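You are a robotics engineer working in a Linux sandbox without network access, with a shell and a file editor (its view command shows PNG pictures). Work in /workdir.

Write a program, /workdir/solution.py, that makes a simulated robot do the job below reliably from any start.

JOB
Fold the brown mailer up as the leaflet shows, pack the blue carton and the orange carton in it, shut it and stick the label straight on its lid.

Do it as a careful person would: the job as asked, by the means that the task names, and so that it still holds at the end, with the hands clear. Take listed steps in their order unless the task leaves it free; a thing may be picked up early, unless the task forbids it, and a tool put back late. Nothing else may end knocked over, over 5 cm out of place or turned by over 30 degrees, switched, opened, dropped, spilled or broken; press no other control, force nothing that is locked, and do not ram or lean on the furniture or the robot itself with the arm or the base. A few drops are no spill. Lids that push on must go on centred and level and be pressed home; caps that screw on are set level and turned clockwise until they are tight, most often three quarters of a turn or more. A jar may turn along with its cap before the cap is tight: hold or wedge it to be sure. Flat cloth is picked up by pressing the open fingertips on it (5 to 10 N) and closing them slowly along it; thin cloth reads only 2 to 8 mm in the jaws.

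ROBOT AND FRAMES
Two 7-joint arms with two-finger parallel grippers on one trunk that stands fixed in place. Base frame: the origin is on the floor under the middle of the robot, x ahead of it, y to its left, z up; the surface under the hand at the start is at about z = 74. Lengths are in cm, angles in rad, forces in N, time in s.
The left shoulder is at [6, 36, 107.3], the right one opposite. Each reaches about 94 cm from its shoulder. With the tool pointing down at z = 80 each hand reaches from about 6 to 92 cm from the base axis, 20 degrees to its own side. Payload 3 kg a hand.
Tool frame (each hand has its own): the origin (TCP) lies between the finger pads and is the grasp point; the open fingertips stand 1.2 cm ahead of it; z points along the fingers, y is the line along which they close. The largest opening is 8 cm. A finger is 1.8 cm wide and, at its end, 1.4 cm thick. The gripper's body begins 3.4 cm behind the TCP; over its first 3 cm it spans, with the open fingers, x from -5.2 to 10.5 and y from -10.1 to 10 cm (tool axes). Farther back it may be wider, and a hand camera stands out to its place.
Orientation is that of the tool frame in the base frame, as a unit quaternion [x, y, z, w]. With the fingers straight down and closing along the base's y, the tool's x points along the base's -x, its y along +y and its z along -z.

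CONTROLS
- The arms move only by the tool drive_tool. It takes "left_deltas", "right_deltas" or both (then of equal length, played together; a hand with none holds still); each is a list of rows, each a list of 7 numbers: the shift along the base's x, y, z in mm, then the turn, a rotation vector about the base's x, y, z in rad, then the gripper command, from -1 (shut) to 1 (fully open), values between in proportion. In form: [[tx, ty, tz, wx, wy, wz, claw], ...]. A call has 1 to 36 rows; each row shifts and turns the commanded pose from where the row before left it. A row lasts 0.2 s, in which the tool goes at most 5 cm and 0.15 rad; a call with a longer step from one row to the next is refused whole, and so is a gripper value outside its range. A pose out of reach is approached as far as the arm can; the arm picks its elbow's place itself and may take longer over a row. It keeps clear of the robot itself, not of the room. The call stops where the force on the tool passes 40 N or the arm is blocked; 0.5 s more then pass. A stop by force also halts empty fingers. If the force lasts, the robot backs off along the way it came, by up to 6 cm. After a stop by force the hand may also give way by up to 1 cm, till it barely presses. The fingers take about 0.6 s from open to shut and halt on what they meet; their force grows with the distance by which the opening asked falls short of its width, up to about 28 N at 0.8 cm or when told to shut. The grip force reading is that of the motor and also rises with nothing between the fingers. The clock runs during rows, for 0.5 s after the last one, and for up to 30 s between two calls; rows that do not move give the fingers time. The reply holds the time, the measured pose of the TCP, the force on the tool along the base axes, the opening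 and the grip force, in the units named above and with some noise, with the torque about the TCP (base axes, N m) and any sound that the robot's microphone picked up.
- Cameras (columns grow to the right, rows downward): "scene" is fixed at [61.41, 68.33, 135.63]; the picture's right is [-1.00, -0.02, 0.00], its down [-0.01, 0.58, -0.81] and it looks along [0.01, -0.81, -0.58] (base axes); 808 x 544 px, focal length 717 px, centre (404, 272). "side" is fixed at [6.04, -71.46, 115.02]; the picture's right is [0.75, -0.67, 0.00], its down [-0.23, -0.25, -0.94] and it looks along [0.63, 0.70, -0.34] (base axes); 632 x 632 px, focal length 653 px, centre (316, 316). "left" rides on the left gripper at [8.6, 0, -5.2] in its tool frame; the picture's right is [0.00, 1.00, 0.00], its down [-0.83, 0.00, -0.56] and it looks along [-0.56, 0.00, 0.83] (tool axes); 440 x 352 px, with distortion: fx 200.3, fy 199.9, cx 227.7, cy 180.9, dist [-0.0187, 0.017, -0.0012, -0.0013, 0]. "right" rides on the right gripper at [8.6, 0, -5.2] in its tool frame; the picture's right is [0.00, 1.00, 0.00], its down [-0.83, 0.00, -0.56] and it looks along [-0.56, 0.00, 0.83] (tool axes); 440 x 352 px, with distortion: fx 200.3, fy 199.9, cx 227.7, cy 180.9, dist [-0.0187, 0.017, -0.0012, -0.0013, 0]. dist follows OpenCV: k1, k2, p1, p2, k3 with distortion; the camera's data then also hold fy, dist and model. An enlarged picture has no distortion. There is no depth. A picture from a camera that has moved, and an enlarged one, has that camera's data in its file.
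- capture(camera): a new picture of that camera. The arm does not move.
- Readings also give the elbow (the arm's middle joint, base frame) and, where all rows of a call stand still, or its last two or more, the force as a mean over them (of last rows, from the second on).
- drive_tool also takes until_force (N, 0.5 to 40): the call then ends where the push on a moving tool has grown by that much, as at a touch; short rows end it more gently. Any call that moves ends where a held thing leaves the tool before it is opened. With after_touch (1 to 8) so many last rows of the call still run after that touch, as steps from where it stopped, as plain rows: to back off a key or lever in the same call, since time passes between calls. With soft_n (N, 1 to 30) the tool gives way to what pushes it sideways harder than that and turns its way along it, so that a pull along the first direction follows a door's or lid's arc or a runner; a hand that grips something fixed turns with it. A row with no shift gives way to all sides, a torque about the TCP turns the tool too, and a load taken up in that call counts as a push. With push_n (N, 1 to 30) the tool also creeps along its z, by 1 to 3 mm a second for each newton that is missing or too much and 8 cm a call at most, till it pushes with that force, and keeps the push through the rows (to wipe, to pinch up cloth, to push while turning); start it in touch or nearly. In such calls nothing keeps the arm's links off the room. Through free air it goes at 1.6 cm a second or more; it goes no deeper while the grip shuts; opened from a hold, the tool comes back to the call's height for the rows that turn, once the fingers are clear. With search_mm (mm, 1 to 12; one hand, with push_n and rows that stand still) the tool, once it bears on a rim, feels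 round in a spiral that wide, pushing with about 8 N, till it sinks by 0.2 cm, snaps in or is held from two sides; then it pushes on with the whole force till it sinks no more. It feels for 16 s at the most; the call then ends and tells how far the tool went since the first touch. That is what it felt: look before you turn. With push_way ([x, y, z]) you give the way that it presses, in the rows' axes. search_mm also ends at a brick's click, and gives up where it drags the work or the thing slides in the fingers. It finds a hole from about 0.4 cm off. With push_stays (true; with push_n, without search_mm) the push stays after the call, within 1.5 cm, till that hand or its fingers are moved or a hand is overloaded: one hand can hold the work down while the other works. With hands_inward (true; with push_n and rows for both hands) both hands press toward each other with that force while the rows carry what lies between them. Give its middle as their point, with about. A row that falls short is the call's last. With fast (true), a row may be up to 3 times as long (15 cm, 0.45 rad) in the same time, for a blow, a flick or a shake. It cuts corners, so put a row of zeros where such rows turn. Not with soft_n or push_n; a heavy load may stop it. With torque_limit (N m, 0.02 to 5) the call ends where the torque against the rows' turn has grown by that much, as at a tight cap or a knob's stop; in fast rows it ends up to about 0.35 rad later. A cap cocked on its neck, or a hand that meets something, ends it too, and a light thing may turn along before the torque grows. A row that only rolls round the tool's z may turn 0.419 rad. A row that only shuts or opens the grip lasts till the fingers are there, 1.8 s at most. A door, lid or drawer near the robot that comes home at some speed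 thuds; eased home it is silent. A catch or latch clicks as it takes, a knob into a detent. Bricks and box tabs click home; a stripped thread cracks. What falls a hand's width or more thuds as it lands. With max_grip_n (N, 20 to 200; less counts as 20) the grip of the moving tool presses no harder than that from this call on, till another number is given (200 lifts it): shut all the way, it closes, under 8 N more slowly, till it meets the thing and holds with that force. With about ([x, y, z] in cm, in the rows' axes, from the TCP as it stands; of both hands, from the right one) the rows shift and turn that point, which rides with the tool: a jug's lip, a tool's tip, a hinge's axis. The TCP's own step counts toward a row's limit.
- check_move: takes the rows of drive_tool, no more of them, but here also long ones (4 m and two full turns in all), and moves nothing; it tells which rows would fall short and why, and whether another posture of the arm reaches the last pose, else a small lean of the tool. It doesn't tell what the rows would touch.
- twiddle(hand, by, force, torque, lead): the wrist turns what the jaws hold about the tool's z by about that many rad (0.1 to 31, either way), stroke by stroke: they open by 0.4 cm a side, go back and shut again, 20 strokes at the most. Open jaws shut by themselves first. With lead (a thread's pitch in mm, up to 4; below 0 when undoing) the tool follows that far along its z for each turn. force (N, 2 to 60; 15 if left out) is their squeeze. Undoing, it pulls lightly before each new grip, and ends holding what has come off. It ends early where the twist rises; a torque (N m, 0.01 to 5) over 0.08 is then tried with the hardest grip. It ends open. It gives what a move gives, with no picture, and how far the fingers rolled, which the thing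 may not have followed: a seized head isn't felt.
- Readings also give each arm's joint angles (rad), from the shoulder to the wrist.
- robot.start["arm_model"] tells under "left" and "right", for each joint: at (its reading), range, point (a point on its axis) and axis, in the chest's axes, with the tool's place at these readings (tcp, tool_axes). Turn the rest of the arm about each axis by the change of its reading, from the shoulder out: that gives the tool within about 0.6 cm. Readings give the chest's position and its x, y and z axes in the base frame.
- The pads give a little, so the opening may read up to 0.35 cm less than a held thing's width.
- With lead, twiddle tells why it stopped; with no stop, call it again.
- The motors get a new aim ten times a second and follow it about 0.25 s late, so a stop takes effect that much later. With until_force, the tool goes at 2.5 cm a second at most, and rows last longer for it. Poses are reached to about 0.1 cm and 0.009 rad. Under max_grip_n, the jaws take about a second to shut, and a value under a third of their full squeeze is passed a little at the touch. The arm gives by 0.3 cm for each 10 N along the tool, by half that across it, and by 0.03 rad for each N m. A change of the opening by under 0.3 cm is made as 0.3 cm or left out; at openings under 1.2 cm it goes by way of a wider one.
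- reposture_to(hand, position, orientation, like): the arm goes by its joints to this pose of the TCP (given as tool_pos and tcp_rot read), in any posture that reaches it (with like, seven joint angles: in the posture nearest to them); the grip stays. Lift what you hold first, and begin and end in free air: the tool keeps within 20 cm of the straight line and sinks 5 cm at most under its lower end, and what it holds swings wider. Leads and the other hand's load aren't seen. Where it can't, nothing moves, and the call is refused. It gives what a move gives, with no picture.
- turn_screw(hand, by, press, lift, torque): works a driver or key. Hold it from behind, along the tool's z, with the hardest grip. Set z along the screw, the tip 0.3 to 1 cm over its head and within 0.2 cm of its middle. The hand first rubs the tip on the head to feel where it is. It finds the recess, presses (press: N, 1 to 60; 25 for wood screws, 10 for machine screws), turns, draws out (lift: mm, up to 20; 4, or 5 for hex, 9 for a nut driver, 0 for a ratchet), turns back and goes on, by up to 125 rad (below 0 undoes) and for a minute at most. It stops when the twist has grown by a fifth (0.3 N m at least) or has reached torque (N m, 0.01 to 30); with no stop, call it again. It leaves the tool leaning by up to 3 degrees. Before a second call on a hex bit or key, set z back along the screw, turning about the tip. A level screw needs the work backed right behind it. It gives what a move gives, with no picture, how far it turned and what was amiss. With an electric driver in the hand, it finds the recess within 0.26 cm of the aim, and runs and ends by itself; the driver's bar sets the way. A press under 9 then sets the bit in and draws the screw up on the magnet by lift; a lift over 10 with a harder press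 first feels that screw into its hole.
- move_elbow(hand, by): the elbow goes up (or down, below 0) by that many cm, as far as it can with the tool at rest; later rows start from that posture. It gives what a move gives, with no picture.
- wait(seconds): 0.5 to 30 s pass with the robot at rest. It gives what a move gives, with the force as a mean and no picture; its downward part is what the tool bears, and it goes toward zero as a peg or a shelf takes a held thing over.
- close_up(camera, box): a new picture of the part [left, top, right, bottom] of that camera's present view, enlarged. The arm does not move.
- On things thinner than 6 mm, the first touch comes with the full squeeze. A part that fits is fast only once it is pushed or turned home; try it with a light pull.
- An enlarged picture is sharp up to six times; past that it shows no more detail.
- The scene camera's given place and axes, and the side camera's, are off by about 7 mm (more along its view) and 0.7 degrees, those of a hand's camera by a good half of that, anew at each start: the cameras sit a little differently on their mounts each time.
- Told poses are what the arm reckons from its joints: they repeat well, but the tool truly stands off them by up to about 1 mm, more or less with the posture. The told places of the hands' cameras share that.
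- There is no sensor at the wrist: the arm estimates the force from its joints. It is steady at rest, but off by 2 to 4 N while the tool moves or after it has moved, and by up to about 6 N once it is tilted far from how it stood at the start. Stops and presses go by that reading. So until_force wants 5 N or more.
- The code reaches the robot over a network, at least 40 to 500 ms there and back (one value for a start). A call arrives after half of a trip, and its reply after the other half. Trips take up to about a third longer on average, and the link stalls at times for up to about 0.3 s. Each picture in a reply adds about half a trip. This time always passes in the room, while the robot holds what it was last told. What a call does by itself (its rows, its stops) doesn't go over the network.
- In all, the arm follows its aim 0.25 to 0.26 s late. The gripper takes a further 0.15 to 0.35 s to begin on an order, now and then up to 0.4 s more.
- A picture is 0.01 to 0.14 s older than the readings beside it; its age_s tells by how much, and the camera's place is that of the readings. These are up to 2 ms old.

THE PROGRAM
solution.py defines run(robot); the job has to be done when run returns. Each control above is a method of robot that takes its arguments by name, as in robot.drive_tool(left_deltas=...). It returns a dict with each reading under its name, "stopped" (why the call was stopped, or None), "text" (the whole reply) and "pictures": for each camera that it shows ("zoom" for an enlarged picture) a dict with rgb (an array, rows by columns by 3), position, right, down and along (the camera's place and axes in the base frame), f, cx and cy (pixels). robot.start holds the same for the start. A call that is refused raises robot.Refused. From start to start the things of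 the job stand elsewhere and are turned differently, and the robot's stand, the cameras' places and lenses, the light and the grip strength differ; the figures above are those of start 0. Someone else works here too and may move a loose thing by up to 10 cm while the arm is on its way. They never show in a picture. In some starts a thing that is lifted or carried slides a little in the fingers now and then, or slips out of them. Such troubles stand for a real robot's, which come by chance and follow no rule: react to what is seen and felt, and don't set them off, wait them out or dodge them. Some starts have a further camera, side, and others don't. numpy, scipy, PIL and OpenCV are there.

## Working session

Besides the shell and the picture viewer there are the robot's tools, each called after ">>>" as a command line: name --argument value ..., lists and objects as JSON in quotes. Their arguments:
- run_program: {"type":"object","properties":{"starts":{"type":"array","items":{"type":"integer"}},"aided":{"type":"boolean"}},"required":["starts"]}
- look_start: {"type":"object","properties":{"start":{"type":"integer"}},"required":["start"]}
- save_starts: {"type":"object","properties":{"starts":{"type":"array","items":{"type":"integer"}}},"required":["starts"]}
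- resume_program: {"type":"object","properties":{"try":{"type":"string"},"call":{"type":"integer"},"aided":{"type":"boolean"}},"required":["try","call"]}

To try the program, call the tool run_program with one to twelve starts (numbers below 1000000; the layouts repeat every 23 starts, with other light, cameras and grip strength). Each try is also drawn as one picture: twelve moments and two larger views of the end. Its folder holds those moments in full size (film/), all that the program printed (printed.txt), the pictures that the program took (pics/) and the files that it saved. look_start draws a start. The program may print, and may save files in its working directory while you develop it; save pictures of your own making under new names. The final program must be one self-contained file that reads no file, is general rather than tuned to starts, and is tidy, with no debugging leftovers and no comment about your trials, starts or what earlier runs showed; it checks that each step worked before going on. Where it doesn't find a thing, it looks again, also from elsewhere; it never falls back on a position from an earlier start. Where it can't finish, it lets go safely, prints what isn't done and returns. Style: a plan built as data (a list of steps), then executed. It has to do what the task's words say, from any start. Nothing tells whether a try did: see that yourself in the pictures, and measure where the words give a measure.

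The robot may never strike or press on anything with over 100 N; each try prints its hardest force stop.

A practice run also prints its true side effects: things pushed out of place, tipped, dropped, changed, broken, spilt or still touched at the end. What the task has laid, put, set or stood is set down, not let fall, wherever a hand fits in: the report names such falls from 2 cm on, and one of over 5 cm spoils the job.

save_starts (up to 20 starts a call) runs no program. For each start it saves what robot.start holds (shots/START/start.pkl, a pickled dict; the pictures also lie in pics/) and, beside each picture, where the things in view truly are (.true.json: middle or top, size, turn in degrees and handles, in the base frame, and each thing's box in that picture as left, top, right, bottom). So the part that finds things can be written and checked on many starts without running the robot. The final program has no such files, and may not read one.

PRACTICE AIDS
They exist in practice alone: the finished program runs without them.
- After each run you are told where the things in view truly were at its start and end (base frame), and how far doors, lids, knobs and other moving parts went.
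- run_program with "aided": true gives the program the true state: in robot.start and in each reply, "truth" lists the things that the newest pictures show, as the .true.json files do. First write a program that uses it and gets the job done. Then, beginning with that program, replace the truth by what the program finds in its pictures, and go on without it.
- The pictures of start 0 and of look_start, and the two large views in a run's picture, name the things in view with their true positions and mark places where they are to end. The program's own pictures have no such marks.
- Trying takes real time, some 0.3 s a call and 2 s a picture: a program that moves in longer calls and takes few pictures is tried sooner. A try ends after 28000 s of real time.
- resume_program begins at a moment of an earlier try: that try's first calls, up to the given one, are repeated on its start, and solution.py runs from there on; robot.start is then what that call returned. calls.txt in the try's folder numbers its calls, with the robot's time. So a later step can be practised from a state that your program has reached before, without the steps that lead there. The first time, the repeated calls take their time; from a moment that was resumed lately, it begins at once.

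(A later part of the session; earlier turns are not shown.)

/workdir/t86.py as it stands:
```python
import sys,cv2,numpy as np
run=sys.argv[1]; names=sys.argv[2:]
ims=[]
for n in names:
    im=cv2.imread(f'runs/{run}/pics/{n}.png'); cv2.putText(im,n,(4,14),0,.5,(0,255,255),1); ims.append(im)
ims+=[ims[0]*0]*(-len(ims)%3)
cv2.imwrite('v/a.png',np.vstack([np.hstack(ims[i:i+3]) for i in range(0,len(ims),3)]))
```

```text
truly, at the end (base frame, cm): brown mailer middle [57.1, -5.0, 74.1], turned -90.0 degrees; blue carton middle [57.4, -0.7, 75.4], turned 90.0 degrees; brown mailer inside top [57.5, -5.0, 74.3], turned -90.0 degrees; orange carton middle [57.4, -7.5, 75.4], turned 90.0 degrees; label middle [57.5, -8.3, 79.4], turned -89.0 degrees; label feeder middle [73.6, 25.2, 77.7], turned -77.0 degrees; brown mailer right wall top middle [57.1, -13.5, 79.4], turned to 91.3 degrees (shut 90.0, open 0.0); brown mailer left wall top middle [57.1, 3.5, 79.5], turned to 89.7 degrees (shut 90.0, open 0.0); brown mailer right back ear middle [60.1, -13.5, 76.6], turned to 89.5 degrees (shut 90.0, open 0.0); brown mailer left back ear middle [60.1, 3.5, 76.6], turned to 89.5 degrees (shut 90.0, open 0.0); brown mailer right outer wall middle [57.1, -13.8, 76.8], turned to 89.5 degrees (shut 90.0, open 0.0); brown mailer left outer wall middle [57.1, 3.9, 76.8], turned to 89.5 degrees (shut 90.0, open 0.0); brown mailer right lid wing middle [57.1, -12.7, 77.3], turned to 88.8 degrees (shut 90.0, open 0.0); brown mailer left lid wing middle [57.1, 2.8, 77.3], turned to 88.8 degrees (shut 90.0, open 0.0); brown mailer right inner wall middle [57.1, -13.1, 76.8], turned to 87.9 degrees (shut 90.0, open 0.0); brown mailer left inner wall middle [57.1, 3.2, 76.9], turned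 to 89.6 degrees (shut 90.0, open 0.0)
truly, parts that move: brown mailer right lid wing turns from 90 (shut) to 0 (open) degrees: 0 at the start, -10.6 to 151.3 on the way, 88.8 at the end; brown mailer right back ear turns from 90 (shut) to 0 (open) degrees: 0 at the start, -46.7 to 152.1 on the way, 89.5 at the end; brown mailer right inner wall turns from 90 (shut) to 0 (open) degrees: -0 at the start, -0.4 to 98.3 on the way, 87.9 at the end; brown mailer right wall top turns from 90 (shut) to 0 (open) degrees: -0 at the start, -0.9 to 98.6 on the way, 91.3 at the end; brown mailer lid turns from 90 (shut) to 0 (open) degrees: -0 at the start, -20.4 to 91.5 on the way, 91.5 at the end; brown mailer right outer wall turns from 90 (shut) to 0 (open) degrees: -0 at the start, -0.6 to 90.5 on the way, 89.5 at the end; brown mailer tuck flap turns from 90 (shut) to 0 (open) degrees: -0 at the start, -0 to 111.9 on the way, 88 at the end; brown mailer back wall turns from 90 (shut) to 0 (open) degrees: -0 at the start, -0 to 153 on the way, 91 at the end
Could not move the orange carton aside this time: the carton is not in the fingers.
The mailer is folded, packed, shut and labelled.

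start 415: the program ran to its end; ended at 902 s after 407 calls; force stops 1, the hardest at 40 N; side effects: none; picture: runs/104_start415/film.png
truly, at the start (base frame, cm): brown mailer middle [58.5, 5.5, 74.1], turned -61.0 degrees; blue carton middle [60.8, -22.2, 75.1], turned 29.0 degrees; brown mailer inside top [58.8, 5.7, 74.3], turned -61.0 degrees; orange carton middle [73.6, -24.1, 75.1], turned 130.0 degrees; label middle [70.2, 33.8, 81.5], turned -70.0 degrees; brown mailer left inner wall middle [50.1, 20.8, 74.1], turned to 0.0 degrees (shut 90.0, open 0.0); brown mailer left wall top middle [51.5, 18.2, 74.1], turned to 0.0 degrees (shut 90.0, open 0.0); brown mailer left back ear middle [60.2, 18.8, 74.1], turned to 0.0 degrees (shut 90.0, open 0.0); brown mailer left outer wall middle [52.9, 15.6, 74.1], turned to -0.0 degrees (shut 90.0, open 0.0); brown mailer left lid wing middle [67.9, 21.7, 74.1], turned to 0.0 degrees (shut 90.0, open 0.0); brown mailer left front ear middle [46.3, 11.2, 74.1], turned to -0.0 degrees (shut 90.0, open 0.0); label feeder middle [74.4, 35.4, 77.7], turned -70.0 degrees; brown mailer back wall middle [65.5, 9.4, 74.1], turned to -0.0 degrees (shut 90.0, open 0.0); brown mailer right front ear middle [56.8, -7.8, 74.1], turned to -0.0 degrees (shut 90.0, open 0.0); brown mailer right inner wall middle [66.9, -9.7, 74.1], turned to 0.0 degrees (shut 90.0, open 0.0); brown mailer lid middle [72.5, 13.2, 74.1], turned to -0.0 degrees (shut 90.0, open 0.0)
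truly, at the end (base frame, cm): brown mailer middle [57.7, 2.0, 74.1], turned -91.0 degrees; blue carton middle [58.3, 6.1, 75.4], turned 89.0 degrees; brown mailer inside top [58.1, 2.0, 74.3], turned -91.0 degrees; orange carton middle [58.1, -0.5, 75.4], turned 89.0 degrees; label middle [58.0, -1.0, 79.4], turned -91.0 degrees; brown mailer left wall top middle [57.9, 10.5, 79.5], turned to 89.6 degrees (shut 90.0, open 0.0); brown mailer right wall top middle [57.6, -6.5, 79.4], turned to 90.5 degrees (shut 90.0, open 0.0); label feeder middle [74.4, 35.4, 77.7], turned -70.0 degrees; brown mailer left back ear middle [60.9, 10.5, 76.6], turned to 89.5 degrees (shut 90.0, open 0.0); brown mailer left outer wall middle [57.9, 10.9, 76.8], turned to 89.5 degrees (shut 90.0, open 0.0); brown mailer right back ear middle [60.6, -6.6, 76.6], turned to 89.5 degrees (shut 90.0, open 0.0); brown mailer right outer wall middle [57.6, -6.9, 76.8], turned to 89.5 degrees (shut 90.0, open 0.0); brown mailer left lid wing middle [57.9, 9.7, 77.3], turned to 88.8 degrees (shut 90.0, open 0.0); brown mailer left inner wall middle [57.9, 10.1, 76.9], turned to 89.6 degrees (shut 90.0, open 0.0); brown mailer right lid wing middle [57.7, -5.7, 77.3], turned to 88.8 degrees (shut 90.0, open 0.0); brown mailer right inner wall middle [57.6, -6.1, 76.8], turned to 88.7 degrees (shut 90.0, open 0.0)
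truly, parts that move: brown mailer left inner wall turns from 90 (shut) to 0 (open) degrees: 0 at the start, 0 to 99.6 on the way, 89.6 at the end; brown mailer left wall top turns from 90 (shut) to 0 (open) degrees: 0 at the start, -0.5 to 98.2 on the way, 89.6 at the end; brown mailer left back ear turns from 90 (shut) to 0 (open) degrees: 0 at the start, -46.5 to 150.7 on the way, 89.5 at the end; brown mailer left outer wall turns from 90 (shut) to 0 (open) degrees: -0 at the start, -0.2 to 90.5 on the way, 89.5 at the end; brown mailer left lid wing turns from 90 (shut) to 0 (open) degrees: 0 at the start, 0 to 154.5 on the way, 88.8 at the end; brown mailer left front ear turns from 90 (shut) to 0 (open) degrees: -0 at the start, -29 to 147.7 on the way, 89.5 at the end; brown mailer back wall turns from 90 (shut) to 0 (open) degrees: -0 at the start, -0 to 152.9 on the way, 91 at the end; brown mailer right front ear turns from 90 (shut) to 0 (open) degrees: -0 at the start, -29 to 145.6 on the way, 89.5 at the end
Could not move the blue carton aside this time: the carton is not in the fingers.
Could not move the blue carton aside this time: the carton is not in the fingers.
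Could not pack the orange carton this time: the carton is not in the fingers.
The mailer is folded, packed, shut and labelled.

start 416: the program ran to its end; ended at 917 s after 382 calls; force stops 0; side effects: none; picture: runs/104_start416/film.png
truly, at the start (base frame, cm): brown mailer middle [58.9, -1.4, 74.1], turned -84.0 degrees; blue carton middle [77.7, -18.1, 75.1], turned 65.0 degrees; brown mailer inside top [59.3, -1.3, 74.3], turned -84.0 degrees; orange carton middle [58.6, -36.2, 75.1], turned 85.0 degrees; label middle [63.8, 31.1, 81.5], turned -115.0 degrees; brown mailer right inner wall middle [60.7, -18.7, 74.1], turned to 0.0 degrees (shut 90.0, open 0.0); label feeder middle [67.9, 29.1, 77.7], turned -115.0 degrees; brown mailer right wall top middle [60.4, -15.8, 74.1], turned to 0.0 degrees (shut 90.0, open 0.0); brown mailer right outer wall middle [60.1, -12.8, 74.1], turned to -0.0 degrees (shut 90.0, open 0.0); brown mailer left inner wall middle [57.0, 15.9, 74.1], turned to 0.0 degrees (shut 90.0, open 0.0); brown mailer right front ear middle [52.2, -13.0, 74.1], turned to -0.0 degrees (shut 90.0, open 0.0); brown mailer left wall top middle [57.3, 13.0, 74.1], turned to 0.0 degrees (shut 90.0, open 0.0); brown mailer left back ear middle [65.6, 10.3, 74.1], turned to 0.0 degrees (shut 90.0, open 0.0); brown mailer left outer wall middle [57.6, 10.1, 74.1], turned to -0.0 degrees (shut 90.0, open 0.0); brown mailer right back ear middle [67.9, -11.3, 74.1], turned to 0.0 degrees (shut 90.0, open 0.0); brown mailer left lid wing middle [73.8, 9.9, 74.1], turned to 0.0 degrees (shut 90.0, open 0.0)
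truly, at the end (base frame, cm): brown mailer middle [57.5, -5.0, 74.1], turned -90.0 degrees; blue carton middle [57.7, -1.1, 75.4], turned 89.0 degrees; brown mailer inside top [57.9, -5.0, 74.3], turned -90.0 degrees; orange carton middle [57.8, -7.7, 75.4], turned 90.0 degrees; label middle [57.8, -8.1, 79.4], turned -91.0 degrees; label feeder middle [67.9, 29.2, 77.7], turned -115.0 degrees; brown mailer left wall top middle [57.5, 3.5, 79.5], turned to 90.0 degrees (shut 90.0, open 0.0); brown mailer right wall top middle [57.5, -13.5, 79.5], turned to 90.4 degrees (shut 90.0, open 0.0); brown mailer left back ear middle [60.5, 3.5, 76.6], turned to 89.5 degrees (shut 90.0, open 0.0); brown mailer right back ear middle [60.5, -13.5, 76.6], turned to 89.5 degrees (shut 90.0, open 0.0); brown mailer left outer wall middle [57.5, 3.8, 76.8], turned to 89.5 degrees (shut 90.0, open 0.0); brown mailer right outer wall middle [57.5, -13.9, 76.8], turned to 89.5 degrees (shut 90.0, open 0.0); brown mailer left lid wing middle [57.5, 2.7, 77.3], turned to 88.8 degrees (shut 90.0, open 0.0); brown mailer left inner wall middle [57.5, 3.1, 76.9], turned to 89.2 degrees (shut 90.0, open 0.0); brown mailer right lid wing middle [57.5, -12.8, 77.3], turned to 88.8 degrees (shut 90.0, open 0.0); brown mailer right inner wall middle [57.5, -13.2, 76.8], turned to 88.8 degrees (shut 90.0, open 0.0)
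truly, parts that move: brown mailer right inner wall turns from 90 (shut) to 0 (open) degrees: 0 at the start, 0 to 98.2 on the way, 88.8 at the end; brown mailer right wall top turns from 90 (shut) to 0 (open) degrees: 0 at the start, -0.4 to 98.5 on the way, 90.4 at the end; brown mailer right outer wall turns from 90 (shut) to 0 (open) degrees: -0 at the start, -0.1 to 90.5 on the way, 89.5 at the end; brown mailer left inner wall turns from 90 (shut) to 0 (open) degrees: 0 at the start, 0 to 99.8 on the way, 89.2 at the end; brown mailer right front ear turns from 90 (shut) to 0 (open) degrees: -0 at the start, -27.9 to 159.3 on the way, 89.5 at the end; brown mailer left wall top turns from 90 (shut) to 0 (open) degrees: 0 at the start, -0.5 to 99.2 on the way, 90 at the end; brown mailer left back ear turns from 90 (shut) to 0 (open) degrees: 0 at the start, -49.2 to 149.5 on the way, 89.5 at the end; brown mailer left outer wall turns from 90 (shut) to 0 (open) degrees: -0 at the start, -0.4 to 90.5 on the way, 89.5 at the end
The mailer is folded, packed, shut and labelled.

start 417: the program ran to its end; ended at 892 s after 386 calls; force stops 0; side effects: none; picture: runs/104_start417/film.png
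truly, at the start (base frame, cm): brown mailer middle [64.2, 0.5, 74.1], turned 61.0 degrees; blue carton middle [71.0, -18.9, 75.1], turned -33.0 degrees; brown mailer inside top [63.8, 0.7, 74.3], turned 61.0 degrees; orange carton middle [74.5, -32.8, 75.1], turned 35.0 degrees; label middle [79.2, 35.7, 81.5], turned -124.0 degrees; brown mailer right lid wing middle [54.8, 16.7, 74.1], turned to 0.0 degrees (shut 90.0, open 0.0); brown mailer left inner wall middle [55.7, -14.7, 74.1], turned to 0.0 degrees (shut 90.0, open 0.0); brown mailer tuck flap middle [43.7, 12.0, 74.1], turned to -0.0 degrees (shut 90.0, open 0.0); brown mailer right back ear middle [62.5, 13.8, 74.1], turned to 0.0 degrees (shut 90.0, open 0.0); brown mailer lid middle [50.2, 8.3, 74.1], turned to -0.0 degrees (shut 90.0, open 0.0); brown mailer left wall top middle [57.1, -12.1, 74.1], turned to 0.0 degrees (shut 90.0, open 0.0); brown mailer left front ear middle [65.8, -12.8, 74.1], turned to -0.0 degrees (shut 90.0, open 0.0); brown mailer left outer wall middle [58.5, -9.5, 74.1], turned to -0.0 degrees (shut 90.0, open 0.0); brown mailer back wall middle [57.1, 4.4, 74.1], turned to -0.0 degrees (shut 90.0, open 0.0); brown mailer right outer wall middle [69.8, 10.5, 74.1], turned to -0.0 degrees (shut 90.0, open 0.0); brown mailer right wall top middle [71.2, 13.2, 74.1], turned to 0.0 degrees (shut 90.0, open 0.0)
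truly, at the end (base frame, cm): brown mailer middle [57.4, 8.2, 74.1], turned -90.0 degrees; blue carton middle [57.6, 12.3, 75.4], turned -90.0 degrees; brown mailer inside top [57.8, 8.2, 74.3], turned -90.0 degrees; orange carton middle [57.8, 5.5, 75.4], turned -90.0 degrees; label middle [57.6, 5.1, 79.4], turned -91.0 degrees; brown mailer left wall top middle [57.4, 16.7, 79.5], turned to 89.9 degrees (shut 90.0, open 0.0); brown mailer right wall top middle [57.4, -0.4, 79.5], turned to 89.7 degrees (shut 90.0, open 0.0); brown mailer left back ear middle [60.4, 16.7, 76.6], turned to 89.5 degrees (shut 90.0, open 0.0); brown mailer right back ear middle [60.4, -0.4, 76.6], turned to 89.5 degrees (shut 90.0, open 0.0); brown mailer left outer wall middle [57.4, 17.0, 76.8], turned to 89.5 degrees (shut 90.0, open 0.0); brown mailer right outer wall middle [57.4, -0.7, 76.8], turned to 89.5 degrees (shut 90.0, open 0.0); brown mailer left lid wing middle [57.5, 15.9, 77.3], turned to 88.8 degrees (shut 90.0, open 0.0); brown mailer right lid wing middle [57.4, 0.4, 77.3], turned to 88.8 degrees (shut 90.0, open 0.0); brown mailer left inner wall middle [57.4, 16.3, 76.9], turned to 89.3 degrees (shut 90.0, open 0.0); brown mailer right inner wall middle [57.4, 0.0, 76.9], turned to 89.5 degrees (shut 90.0, open 0.0); brown mailer left front ear middle [54.3, 16.7, 76.7], turned to 89.5 degrees (shut 90.0, open 0.0)
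truly, parts that move: brown mailer right lid wing turns from 90 (shut) to 0 (open) degrees: 0 at the start, -10.8 to 150.2 on the way, 88.8 at the end; brown mailer left inner wall turns from 90 (shut) to 0 (open) degrees: 0 at the start, -0.7 to 99.2 on the way, 89.3 at the end; brown mailer tuck flap turns from 90 (shut) to 0 (open) degrees: -0 at the start, -0 to 111.9 on the way, 88 at the end; brown mailer right back ear turns from 90 (shut) to 0 (open) degrees: 0 at the start, -45.1 to 148.3 on the way, 89.5 at the end; brown mailer lid turns from 90 (shut) to 0 (open) degrees: -0 at the start, -21.1 to 91.5 on the way, 91.5 at the end; brown mailer left wall top turns from 90 (shut) to 0 (open) degrees: 0 at the start, -0.9 to 98.2 on the way, 89.9 at the end; brown mailer left front ear turns from 90 (shut) to 0 (open) degrees: -0 at the start, -28.5 to 147.4 on the way, 89.5 at the end; brown mailer left outer wall turns from 90 (shut) to 0 (open) degrees: -0 at the start, -1.4 to 90.5 on the way, 89.5 at the end
The mailer is folded, packed, shut and labelled.

start 418: the program ran to its end; ended at 227 s after 113 calls; force stops 0; side effects: none; picture: runs/104_start418/film.png
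truly, at the start (base frame, cm): brown mailer middle [63.9, -4.0, 74.1], turned 173.0 degrees; blue carton middle [71.9, -36.9, 75.1], turned -72.0 degrees; brown mailer inside top [63.8, -4.4, 74.3], turned 173.0 degrees; orange carton middle [55.6, -39.4, 75.1], turned -176.0 degrees; label middle [74.3, 19.5, 81.5], turned -61.0 degrees; brown mailer right front ear middle [54.1, 5.1, 74.1], turned to -0.0 degrees (shut 90.0, open 0.0); brown mailer right wall top middle [49.5, -2.3, 74.1], turned to 0.0 degrees (shut 90.0, open 0.0); brown mailer right inner wall middle [46.6, -1.9, 74.1], turned to 0.0 degrees (shut 90.0, open 0.0); brown mailer right outer wall middle [52.4, -2.6, 74.1], turned to -0.0 degrees (shut 90.0, open 0.0); brown mailer front wall middle [64.8, 3.9, 74.1], turned to 0.0 degrees (shut 90.0, open 0.0); brown mailer tuck flap middle [61.0, -27.3, 74.1], turned to -0.0 degrees (shut 90.0, open 0.0); brown mailer right back ear middle [52.1, -10.6, 74.1], turned to 0.0 degrees (shut 90.0, open 0.0); brown mailer right lid wing middle [52.4, -18.8, 74.1], turned to 0.0 degrees (shut 90.0, open 0.0); brown mailer lid middle [61.9, -19.9, 74.1], turned to -0.0 degrees (shut 90.0, open 0.0); label feeder middle [78.3, 21.7, 77.7], turned -61.0 degrees; brown mailer left front ear middle [75.6, 2.5, 74.1], turned to -0.0 degrees (shut 90.0, open 0.0)
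truly, at the end (base frame, cm): brown mailer middle [45.8, -7.9, 74.2], turned -92.0 degrees; blue carton middle [71.9, -36.9, 75.1], turned -72.0 degrees; brown mailer inside top [46.2, -7.9, 74.3], turned -92.0 degrees; orange carton middle [55.2, -42.0, 75.1], turned -91.0 degrees; label middle [74.3, 19.5, 81.5], turned -61.0 degrees; label feeder middle [78.3, 21.7, 77.7], turned -61.0 degrees; brown mailer right lid wing middle [61.6, -18.0, 74.2], turned to 0.1 degrees (shut 90.0, open 0.0); brown mailer left lid wing middle [62.1, 1.2, 74.2], turned to 0.0 degrees (shut 90.0, open 0.0); brown mailer left back ear middle [54.0, 2.7, 74.2], turned to 0.0 degrees (shut 90.0, open 0.0); brown mailer right back ear middle [53.4, -19.0, 74.2], turned to 0.1 degrees (shut 90.0, open 0.0); brown mailer left inner wall middle [46.3, 9.5, 74.2], turned to 0.0 degrees (shut 90.0, open 0.0); brown mailer right inner wall middle [45.3, -25.3, 74.2], turned to -0.4 degrees (shut 90.0, open 0.0); brown mailer left wall top middle [46.2, 6.6, 74.2], turned to 0.1 degrees (shut 90.0, open 0.0); brown mailer right wall top middle [45.4, -22.4, 74.2], turned to -0.3 degrees (shut 90.0, open 0.0); brown mailer left outer wall middle [46.1, 3.6, 74.2], turned to 0.0 degrees (shut 90.0, open 0.0); brown mailer right outer wall middle [45.5, -19.4, 74.2], turned to 0.4 degrees (shut 90.0, open 0.0)
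truly, parts that move: brown mailer right front ear turns from 90 (shut) to 0 (open) degrees: -0 at the start, -29 to -0 on the way, -13.3 at the end; brown mailer right wall top turns from 90 (shut) to 0 (open) degrees: 0 at the start, -1.6 to 0 on the way, -0.3 at the end; brown mailer right inner wall turns from 90 (shut) to 0 (open) degrees: 0 at the start, -0.8 to 0 on the way, -0.4 at the end; brown mailer right outer wall turns from 90 (shut) to 0 (open) degrees: -0 at the start, -0.5 to 0.5 on the way, 0.4 at the end; brown mailer front wall turns from 90 (shut) to 0 (open) degrees: 0 at the start, 0 to 147.2 on the way, 86.1 at the end; brown mailer tuck flap turns from 90 (shut) to 0 (open) degrees: -0 at the start, -0 to 0.3 on the way, 0.3 at the end; brown mailer right back ear turns from 90 (shut) to 0 (open) degrees: 0 at the start, 0 to 0.6 on the way, 0.1 at the end; brown mailer right lid wing turns from 90 (shut) to 0 (open) degrees: 0 at the start, 0 to 0.1 on the way, 0.1 at the end
Could not raise the back wall this time: the mailer has moved.
Could not raise the back wall this time: the mailer has moved.
Could not raise the back wall this time: the mailer has moved.
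Stopped: every try has failed. Not done: raise the back wall; fold the back wall up; draw the mailer to the bench; fold the right ears in; fold the left ears in; fold and lock the left side; fold and lock the right side; pack the blue carton; pack the orange carton; fold the left wing; fold the right wing; draw the mailer to the middle; kink the tuck flap; fold the tuck flap; shut the lid; press the lid home; lay the label on the lid; press the label on.

start 419: the program ran to its end; ended at 917 s after 389 calls; force stops 1, the hardest at 45 N; side effects: none; picture: runs/104_start419/film.png
truly, at the start (base frame, cm): brown mailer middle [61.5, -18.7, 74.1], turned -90.0 degrees; blue carton middle [87.7, -40.8, 75.1], turned -156.0 degrees; brown mailer inside top [61.9, -18.7, 74.3], turned -90.0 degrees; orange carton middle [70.3, -44.8, 75.1], turned -93.0 degrees; label middle [59.9, 14.6, 81.5], turned -105.0 degrees; label feeder middle [64.3, 13.4, 77.7], turned -105.0 degrees; brown mailer left inner wall middle [61.3, -1.3, 74.1], turned to 0.0 degrees (shut 90.0, open 0.0); brown mailer left wall top middle [61.4, -4.2, 74.1], turned to 0.0 degrees (shut 90.0, open 0.0); brown mailer left outer wall middle [61.4, -7.2, 74.1], turned to -0.0 degrees (shut 90.0, open 0.0); brown mailer left front ear middle [53.5, -7.9, 74.1], turned to -0.0 degrees (shut 90.0, open 0.0); brown mailer left back ear middle [69.3, -7.8, 74.1], turned to 0.0 degrees (shut 90.0, open 0.0); brown mailer right front ear middle [53.6, -29.6, 74.1], turned to -0.0 degrees (shut 90.0, open 0.0); brown mailer right inner wall middle [61.6, -36.1, 74.1], turned to 0.0 degrees (shut 90.0, open 0.0); brown mailer right wall top middle [61.6, -33.2, 74.1],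 turned to 0.0 degrees (shut 90.0, open 0.0); brown mailer right outer wall middle [61.5, -30.2, 74.1], turned to -0.0 degrees (shut 90.0, open 0.0); brown mailer left lid wing middle [77.4, -9.0, 74.1], turned to 0.0 degrees (shut 90.0, open 0.0)
truly, at the end (base frame, cm): brown mailer middle [57.9, -6.2, 74.1], turned -91.0 degrees; blue carton middle [58.3, -1.9, 75.4], turned 89.0 degrees; brown mailer inside top [58.3, -6.2, 74.3], turned -91.0 degrees; orange carton middle [58.1, -8.7, 75.4], turned -91.0 degrees; label middle [58.1, -9.2, 79.4], turned -91.0 degrees; label feeder middle [64.3, 13.4, 77.7], turned -105.0 degrees; brown mailer left wall top middle [57.9, 2.3, 79.4], turned to 90.6 degrees (shut 90.0, open 0.0); brown mailer right wall top middle [57.8, -14.8, 79.5], turned to 90.3 degrees (shut 90.0, open 0.0); brown mailer right back ear middle [60.8, -14.8, 76.6], turned to 89.5 degrees (shut 90.0, open 0.0); brown mailer left back ear middle [60.9, 2.2, 76.6], turned to 89.5 degrees (shut 90.0, open 0.0); brown mailer left outer wall middle [57.9, 2.6, 76.8], turned to 89.5 degrees (shut 90.0, open 0.0); brown mailer right outer wall middle [57.8, -15.1, 76.8], turned to 89.5 degrees (shut 90.0, open 0.0); brown mailer right lid wing middle [57.8, -14.0, 77.3], turned to 88.8 degrees (shut 90.0, open 0.0); brown mailer left lid wing middle [58.0, 1.5, 77.3], turned to 88.8 degrees (shut 90.0, open 0.0); brown mailer right inner wall middle [57.8, -14.4, 76.8], turned to 88.9 degrees (shut 90.0, open 0.0); brown mailer left inner wall middle [57.9, 1.9, 76.8], turned to 88.7 degrees (shut 90.0, open 0.0)
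truly, parts that move: brown mailer left inner wall turns from 90 (shut) to 0 (open) degrees: 0 at the start, 0 to 100.1 on the way, 88.7 at the end; brown mailer left wall top turns from 90 (shut) to 0 (open) degrees: 0 at the start, -0.6 to 98.4 on the way, 90.6 at the end; brown mailer left outer wall turns from 90 (shut) to 0 (open) degrees: -0 at the start, -0.2 to 90.6 on the way, 89.5 at the end; brown mailer left front ear turns from 90 (shut) to 0 (open) degrees: -0 at the start, -64.2 to 146.9 on the way, 89.5 at the end; brown mailer left back ear turns from 90 (shut) to 0 (open) degrees: 0 at the start, -47.3 to 151.2 on the way, 89.5 at the end; brown mailer right front ear turns from 90 (shut) to 0 (open) degrees: -0 at the start, -68.3 to 147.8 on the way, 89.5 at the end; brown mailer right inner wall turns from 90 (shut) to 0 (open) degrees: 0 at the start, 0 to 99.5 on the way, 88.9 at the end; brown mailer right wall top turns from 90 (shut) to 0 (open) degrees: 0 at the start, -0.5 to 98.4 on the way, 90.3 at the end
Could not raise the back wall this time: stopped in row 6 (left hand): the force on the tool passed its limit at 45 N (the readings are from after the stop); the commanded pose is now the measured one.
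The mailer is folded, packed, shut and labelled.

start 420: the program ran to its end; ended at 865 s after 385 calls; force stops 0; side effects: none; picture: runs/104_start420/film.png
truly, at the start (base frame, cm): brown mailer middle [64.8, -10.6, 74.1], turned -123.0 degrees; blue carton middle [91.1, -35.6, 75.1], turned 12.0 degrees; brown mailer inside top [65.2, -10.9, 74.3], turned -123.0 degrees; orange carton middle [68.2, -38.1, 75.1], turned 36.0 degrees; label middle [71.3, 21.8, 81.5], turned -62.0 degrees; brown mailer right inner wall middle [55.4, -25.3, 74.1], turned to 0.0 degrees (shut 90.0, open 0.0); brown mailer right wall top middle [57.0, -22.8, 74.1], turned to 0.0 degrees (shut 90.0, open 0.0); brown mailer left front ear middle [64.1, 2.8, 74.1], turned to -0.0 degrees (shut 90.0, open 0.0); brown mailer right outer wall middle [58.6, -20.3, 74.1], turned to -0.0 degrees (shut 90.0, open 0.0); brown mailer right front ear middle [52.3, -15.5, 74.1], turned to -0.0 degrees (shut 90.0, open 0.0); label feeder middle [75.3, 23.9, 77.7], turned -62.0 degrees; brown mailer right back ear middle [65.6, -24.0, 74.1], turned to 0.0 degrees (shut 90.0, open 0.0); brown mailer left inner wall middle [74.3, 4.0, 74.1], turned to 0.0 degrees (shut 90.0, open 0.0); brown mailer left wall top middle [72.7, 1.5, 74.1], turned to 0.0 degrees (shut 90.0, open 0.0); brown mailer left outer wall middle [71.1, -1.0, 74.1], turned to -0.0 degrees (shut 90.0, open 0.0); brown mailer front wall middle [58.1, -6.3, 74.1], turned to 0.0 degrees (shut 90.0, open 0.0)
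truly, at the end (base frame, cm): brown mailer middle [57.4, -5.1, 74.1], turned -91.0 degrees; blue carton middle [57.7, -0.8, 75.4], turned -91.0 degrees; brown mailer inside top [57.8, -5.1, 74.3], turned -91.0 degrees; orange carton middle [57.7, -7.6, 75.4], turned 90.0 degrees; label middle [57.7, -7.9, 79.4], turned -90.0 degrees; label feeder middle [75.3, 23.9, 77.7], turned -62.0 degrees; brown mailer left wall top middle [57.5, 3.4, 79.5], turned to 89.3 degrees (shut 90.0, open 0.0); brown mailer right wall top middle [57.3, -13.6, 79.5], turned to 90.5 degrees (shut 90.0, open 0.0); brown mailer left back ear middle [60.5, 3.4, 76.6], turned to 89.5 degrees (shut 90.0, open 0.0); brown mailer right back ear middle [60.3, -13.6, 76.6], turned to 89.5 degrees (shut 90.0, open 0.0); brown mailer left outer wall middle [57.5, 3.8, 76.8], turned to 89.5 degrees (shut 90.0, open 0.0); brown mailer right outer wall middle [57.3, -13.9, 76.8], turned to 89.5 degrees (shut 90.0, open 0.0); brown mailer left lid wing middle [57.5, 2.6, 77.3], turned to 88.8 degrees (shut 90.0, open 0.0); brown mailer left inner wall middle [57.5, 3.0, 76.9], turned to 89.9 degrees (shut 90.0, open 0.0); brown mailer right lid wing middle [57.4, -12.8, 77.3], turned to 88.8 degrees (shut 90.0, open 0.0); brown mailer right inner wall middle [57.3, -13.2, 76.8], turned to 88.7 degrees (shut 90.0, open 0.0)
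truly, parts that move: brown mailer right inner wall turns from 90 (shut) to 0 (open) degrees: 0 at the start, 0 to 99 on the way, 88.7 at the end; brown mailer right wall top turns from 90 (shut) to 0 (open) degrees: 0 at the start, -0.4 to 98.4 on the way, 90.5 at the end; brown mailer left front ear turns from 90 (shut) to 0 (open) degrees: -0 at the start, -41 to 148.6 on the way, 89.5 at the end; brown mailer right outer wall turns from 90 (shut) to 0 (open) degrees: -0 at the start, -0.2 to 90.5 on the way, 89.5 at the end; brown mailer right front ear turns from 90 (shut) to 0 (open) degrees: -0 at the start, -41 to 150 on the way, 89.5 at the end; brown mailer right back ear turns from 90 (shut) to 0 (open) degrees: 0 at the start, -45.4 to 152.1 on the way, 89.5 at the end; brown mailer left inner wall turns from 90 (shut) to 0 (open) degrees: 0 at the start, 0 to 99.5 on the way, 89.9 at the end; brown mailer left wall top turns from 90 (shut) to 0 (open) degrees: 0 at the start, -0.6 to 98.9 on the way, 89.3 at the end
The mailer is folded, packed, shut and labelled.

start 421: the program ran to its end; ended at 848 s after 344 calls; force stops 0; side effects: none; picture: runs/104_start421/film.png
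truly, at the start (base frame, cm): brown mailer middle [57.1, -19.0, 74.1], turned -47.0 degrees; blue carton middle [76.6, -35.7, 75.1], turned 106.0 degrees; brown mailer inside top [57.4, -18.7, 74.3], turned -47.0 degrees; orange carton middle [77.6, -45.3, 75.1], turned 121.0 degrees; label middle [79.9, 20.9, 81.5], turned -65.0 degrees; brown mailer right front ear middle [58.6, -32.3, 74.1], turned to -0.0 degrees (shut 90.0, open 0.0); brown mailer front wall middle [51.2, -24.4, 74.1], turned to 0.0 degrees (shut 90.0, open 0.0); brown mailer left inner wall middle [45.3, -6.1, 74.1], turned to 0.0 degrees (shut 90.0, open 0.0); brown mailer right outer wall middle [64.8, -27.4, 74.1], turned to -0.0 degrees (shut 90.0, open 0.0); brown mailer right wall top middle [66.9, -29.6, 74.1], turned to 0.0 degrees (shut 90.0, open 0.0); brown mailer right inner wall middle [68.8, -31.8, 74.1], turned to 0.0 degrees (shut 90.0, open 0.0); brown mailer left wall top middle [47.3, -8.3, 74.1], turned to 0.0 degrees (shut 90.0, open 0.0); brown mailer left outer wall middle [49.3, -10.5, 74.1], turned to -0.0 degrees (shut 90.0, open 0.0); brown mailer left back ear middle [55.5, -5.6, 74.1], turned to 0.0 degrees (shut 90.0, open 0.0); brown mailer left front ear middle [43.9, -16.3, 74.1], turned to -0.0 degrees (shut 90.0, open 0.0); brown mailer left lid wing middle [62.4, -1.0, 74.1], turned to 0.0 degrees (shut 90.0, open 0.0)
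truly, at the end (base frame, cm): brown mailer middle [57.1, -5.1, 74.1], turned -91.0 degrees; blue carton middle [57.3, -0.5, 75.4], turned 91.0 degrees; brown mailer inside top [57.5, -5.1, 74.3], turned -91.0 degrees; orange carton middle [57.2, -7.4, 75.4], turned 90.0 degrees; label middle [57.4, -8.1, 79.4], turned -91.0 degrees; brown mailer left wall top middle [57.2, 3.4, 79.5], turned to 89.9 degrees (shut 90.0, open 0.0); brown mailer right wall top middle [57.0, -13.7, 79.5], turned to 89.5 degrees (shut 90.0, open 0.0); brown mailer right back ear middle [60.0, -13.7, 76.6], turned to 89.5 degrees (shut 90.0, open 0.0); brown mailer left back ear middle [60.2, 3.3, 76.6], turned to 89.5 degrees (shut 90.0, open 0.0); brown mailer left outer wall middle [57.2, 3.7, 76.8], turned to 89.5 degrees (shut 90.0, open 0.0); brown mailer right outer wall middle [57.0, -14.0, 76.8], turned to 89.5 degrees (shut 90.0, open 0.0); brown mailer left lid wing middle [57.3, 2.6, 77.3], turned to 88.8 degrees (shut 90.0, open 0.0); brown mailer right lid wing middle [57.1, -12.9, 77.3], turned to 88.8 degrees (shut 90.0, open 0.0); brown mailer left inner wall middle [57.2, 3.0, 76.9], turned to 89.4 degrees (shut 90.0, open 0.0); brown mailer right inner wall middle [57.0, -13.3, 76.9], turned to 89.7 degrees (shut 90.0, open 0.0); brown mailer left front ear middle [54.2, 3.4, 76.7], turned to 89.5 degrees (shut 90.0, open 0.0)
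truly, parts that move: brown mailer right front ear turns from 90 (shut) to 0 (open) degrees: -0 at the start, -35.3 to 150.5 on the way, 89.5 at the end; brown mailer front wall turns from 90 (shut) to 0 (open) degrees: 0 at the start, -0.3 to 148.8 on the way, 89.4 at the end; brown mailer left inner wall turns from 90 (shut) to 0 (open) degrees: 0 at the start, 0 to 99.5 on the way, 89.4 at the end; brown mailer right outer wall turns from 90 (shut) to 0 (open) degrees: -0 at the start, -0.3 to 90.5 on the way, 89.5 at the end; brown mailer right wall top turns from 90 (shut) to 0 (open) degrees: 0 at the start, -0.5 to 99.3 on the way, 89.5 at the end; brown mailer right inner wall turns from 90 (shut) to 0 (open) degrees: 0 at the start, 0 to 99.6 on the way, 89.7 at the end; brown mailer left wall top turns from 90 (shut) to 0 (open) degrees: 0 at the start, -0.6 to 98.4 on the way, 89.9 at the end; brown mailer left outer wall turns from 90 (shut) to 0 (open) degrees: -0 at the start, -0.1 to 90.6 on the way, 89.5 at the end
The mailer is folded, packed, shut and labelled.

start 422: the program ran to its end; ended at 770 s after 332 calls; force stops 0; side effects: none; picture: runs/104_start422/film.png
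truly, at the start (base frame, cm): brown mailer middle [67.8, -12.3, 74.1], turned -3.0 degrees; blue carton middle [68.2, -36.1, 75.1], turned -136.0 degrees; brown mailer inside top [67.8, -11.9, 74.3], turned -3.0 degrees; orange carton middle [57.6, -34.2, 75.1], turned 10.0 degrees; label middle [72.6, 34.2, 81.5], turned -109.0 degrees; brown mailer left lid wing middle [58.9, 4.1, 74.1], turned to 0.0 degrees (shut 90.0, open 0.0); brown mailer left back ear middle [57.3, -3.9, 74.1], turned to 0.0 degrees (shut 90.0, open 0.0); brown mailer tuck flap middle [68.9, 11.1, 74.1], turned to -0.0 degrees (shut 90.0, open 0.0); brown mailer lid middle [68.5, 3.6, 74.1], turned to -0.0 degrees (shut 90.0, open 0.0); brown mailer left inner wall middle [50.4, -11.5, 74.1], turned to -0.0 degrees (shut 90.0, open 0.0); brown mailer back wall middle [68.2, -4.3, 74.1], turned to -0.0 degrees (shut 90.0, open 0.0); brown mailer left wall top middle [53.3, -11.7, 74.1], turned to -0.0 degrees (shut 90.0, open 0.0); brown mailer left outer wall middle [56.3, -11.8, 74.1], turned to -0.0 degrees (shut 90.0, open 0.0); brown mailer left front ear middle [56.6, -19.7, 74.1], turned to -0.0 degrees (shut 90.0, open 0.0); brown mailer right lid wing middle [78.1, 3.2, 74.1], turned to 0.0 degrees (shut 90.0, open 0.0); label feeder middle [76.9, 32.7, 77.7], turned -109.0 degrees
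truly, at the end (base frame, cm): brown mailer middle [57.6, 2.2, 74.1], turned -86.0 degrees; blue carton middle [57.4, 6.5, 75.4], turned 95.0 degrees; brown mailer inside top [58.0, 2.3, 74.3], turned -86.0 degrees; orange carton middle [57.8, -0.2, 75.4], turned -86.0 degrees; label middle [58.0, -1.0, 79.4], turned -86.0 degrees; brown mailer right wall top middle [58.1, -6.3, 79.5], turned to 90.3 degrees (shut 90.0, open 0.0); brown mailer left wall top middle [57.0, 10.7, 79.5], turned to 89.7 degrees (shut 90.0, open 0.0); label feeder middle [76.9, 32.7, 77.7], turned -109.0 degrees; brown mailer right outer wall middle [58.1, -6.6, 76.8], turned to 89.5 degrees (shut 90.0, open 0.0); brown mailer right back ear middle [61.1, -6.1, 76.6], turned to 89.5 degrees (shut 90.0, open 0.0); brown mailer right lid wing middle [58.1, -5.5, 77.3], turned to 88.8 degrees (shut 90.0, open 0.0); brown mailer right inner wall middle [58.1, -5.9, 76.8], turned to 88.9 degrees (shut 90.0, open 0.0); brown mailer left back ear middle [60.0, 10.9, 76.6], turned to 89.5 degrees (shut 90.0, open 0.0); brown mailer left outer wall middle [57.0, 11.1, 76.8], turned to 89.5 degrees (shut 90.0, open 0.0); brown mailer right front ear middle [55.0, -6.5, 76.7], turned to 89.5 degrees (shut 90.0, open 0.0); brown mailer left lid wing middle [57.1, 10.0, 77.3], turned to 88.8 degrees (shut 90.0, open 0.0)
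truly, parts that move: brown mailer left lid wing turns from 90 (shut) to 0 (open) degrees: 0 at the start, 0 to 153.3 on the way, 88.8 at the end; brown mailer left back ear turns from 90 (shut) to 0 (open) degrees: 0 at the start, -38.2 to 149.5 on the way, 89.5 at the end; brown mailer tuck flap turns from 90 (shut) to 0 (open) degrees: -0 at the start, -0.1 to 112.8 on the way, 88 at the end; brown mailer lid turns from 90 (shut) to 0 (open) degrees: -0 at the start, -19.8 to 91.5 on the way, 91.5 at the end; brown mailer left inner wall turns from 90 (shut) to 0 (open) degrees: -0 at the start, -0 to 101 on the way, 89.5 at the end; brown mailer back wall turns from 90 (shut) to 0 (open) degrees: -0 at the start, -0 to 150.8 on the way, 90.9 at the end; brown mailer left wall top turns from 90 (shut) to 0 (open) degrees: -0 at the start, -0.5 to 98.9 on the way, 89.7 at the end; brown mailer left outer wall turns from 90 (shut) to 0 (open) degrees: -0 at the start, -0.7 to 90.5 on the way, 89.5 at the end
Could not pack the blue carton this time: a finger has landed on the carton.
The mailer is folded, packed, shut and labelled.

start 423: the program ran to its end; ended at 837 s after 397 calls; force stops 0; side effects: none; picture: runs/104_start423/film.png
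truly, at the start (base frame, cm): brown mailer middle [67.0, -21.6, 74.1], turned 40.0 degrees; blue carton middle [61.9, -47.2, 75.1], turned -39.0 degrees; brown mailer inside top [66.7, -21.3, 74.3], turned 40.0 degrees; orange carton middle [77.8, -40.6, 75.1], turned 12.0 degrees; label middle [69.1, 9.8, 81.5], turned -121.0 degrees; label feeder middle [73.0, 7.4, 77.7], turned -121.0 degrees; brown mailer right lid wing middle [64.1, -3.1, 74.1], turned to 0.0 degrees (shut 90.0, open 0.0); brown mailer tuck flap middle [52.0, -3.6, 74.1], turned to -0.0 degrees (shut 90.0, open 0.0); brown mailer lid middle [56.8, -9.4, 74.1], turned to -0.0 degrees (shut 90.0, open 0.0); brown mailer right back ear middle [70.3, -8.6, 74.1], turned to 0.0 degrees (shut 90.0, open 0.0); brown mailer back wall middle [61.8, -15.4, 74.1], turned to -0.0 degrees (shut 90.0, open 0.0); brown mailer left inner wall middle [53.5, -32.8, 74.1], turned to 0.0 degrees (shut 90.0, open 0.0); brown mailer left wall top middle [55.8, -30.9, 74.1], turned to 0.0 degrees (shut 90.0, open 0.0); brown mailer left outer wall middle [58.1, -29.0, 74.1], turned to -0.0 degrees (shut 90.0, open 0.0); brown mailer left lid wing middle [49.3, -15.4, 74.1], turned to 0.0 degrees (shut 90.0, open 0.0); brown mailer right outer wall middle [75.8, -14.3, 74.1], turned to -0.0 degrees (shut 90.0, open 0.0)
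truly, at the end (base frame, cm): brown mailer middle [57.1, -9.2, 74.1], turned -90.0 degrees; blue carton middle [57.6, -5.3, 75.4], turned -90.0 degrees; brown mailer inside top [57.5, -9.2, 74.3], turned -90.0 degrees; orange carton middle [57.5, -11.8, 75.4], turned -90.0 degrees; label middle [57.5, -12.2, 79.4], turned -88.0 degrees; label feeder middle [73.1, 7.4, 77.7], turned -121.0 degrees; brown mailer left wall top middle [57.0, -0.7, 79.5], turned to 89.0 degrees (shut 90.0, open 0.0); brown mailer right wall top middle [57.1, -17.7, 79.5], turned to 90.1 degrees (shut 90.0, open 0.0); brown mailer left back ear middle [60.0, -0.7, 76.6], turned to 89.5 degrees (shut 90.0, open 0.0); brown mailer right back ear middle [60.1, -17.7, 76.6], turned to 89.5 degrees (shut 90.0, open 0.0); brown mailer left outer wall middle [57.0, -0.4, 76.8], turned to 89.5 degrees (shut 90.0, open 0.0); brown mailer right outer wall middle [57.1, -18.1, 76.8], turned to 89.5 degrees (shut 90.0, open 0.0); brown mailer left lid wing middle [57.0, -1.5, 77.3], turned to 88.8 degrees (shut 90.0, open 0.0); brown mailer right lid wing middle [57.2, -16.9, 77.3], turned to 88.8 degrees (shut 90.0, open 0.0); brown mailer left inner wall middle [57.0, -1.1, 76.9], turned to 90.2 degrees (shut 90.0, open 0.0); brown mailer right inner wall middle [57.1, -17.3, 76.8], turned to 89.2 degrees (shut 90.0, open 0.0)
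truly, parts that move: brown mailer right lid wing turns from 90 (shut) to 0 (open) degrees: 0 at the start, -11 to 154.8 on the way, 88.8 at the end; brown mailer tuck flap turns from 90 (shut) to 0 (open) degrees: -0 at the start, -0 to 111.1 on the way, 88 at the end; brown mailer lid turns from 90 (shut) to 0 (open) degrees: -0 at the start, -19.9 to 91.5 on the way, 91.5 at the end; brown mailer right back ear turns from 90 (shut) to 0 (open) degrees: 0 at the start, -41.9 to 151.1 on the way, 89.5 at the end; brown mailer back wall turns from 90 (shut) to 0 (open) degrees: -0 at the start, -0.2 to 151.7 on the way, 91 at the end; brown mailer left inner wall turns from 90 (shut) to 0 (open) degrees: 0 at the start, -0.9 to 99.1 on the way, 90.2 at the end; brown mailer left wall top turns from 90 (shut) to 0 (open) degrees: 0 at the start, -1 to 98.2 on the way, 89 at the end; brown mailer left outer wall turns from 90 (shut) to 0 (open) degrees: -0 at the start, -1.2 to 90.5 on the way, 89.5 at the end
The mailer is folded, packed, shut and labelled.
```

```bash
cd /workdir; ls runs/104_start418/pics | grep png | tail -16 | tr '\n' ' '; python3 - <<'E'
import glob,os,subprocess
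fs=sorted(os.path.basename(f)[:-4] for f in glob.glob('runs/104_start418/pics/*.png'))
subprocess.run(['python3','t86.py','104_start418',*fs[-11:-2]])
E
```

```text
074_left.png 075_right.png 085_left.png 086_right.png 089_right.png 104_left.png 105_right.png 108_left.png 115_left.png 116_right.png 118_left.png 127_left.png 128_right.png 130_left.png 137_left.png 138_right.png 
```

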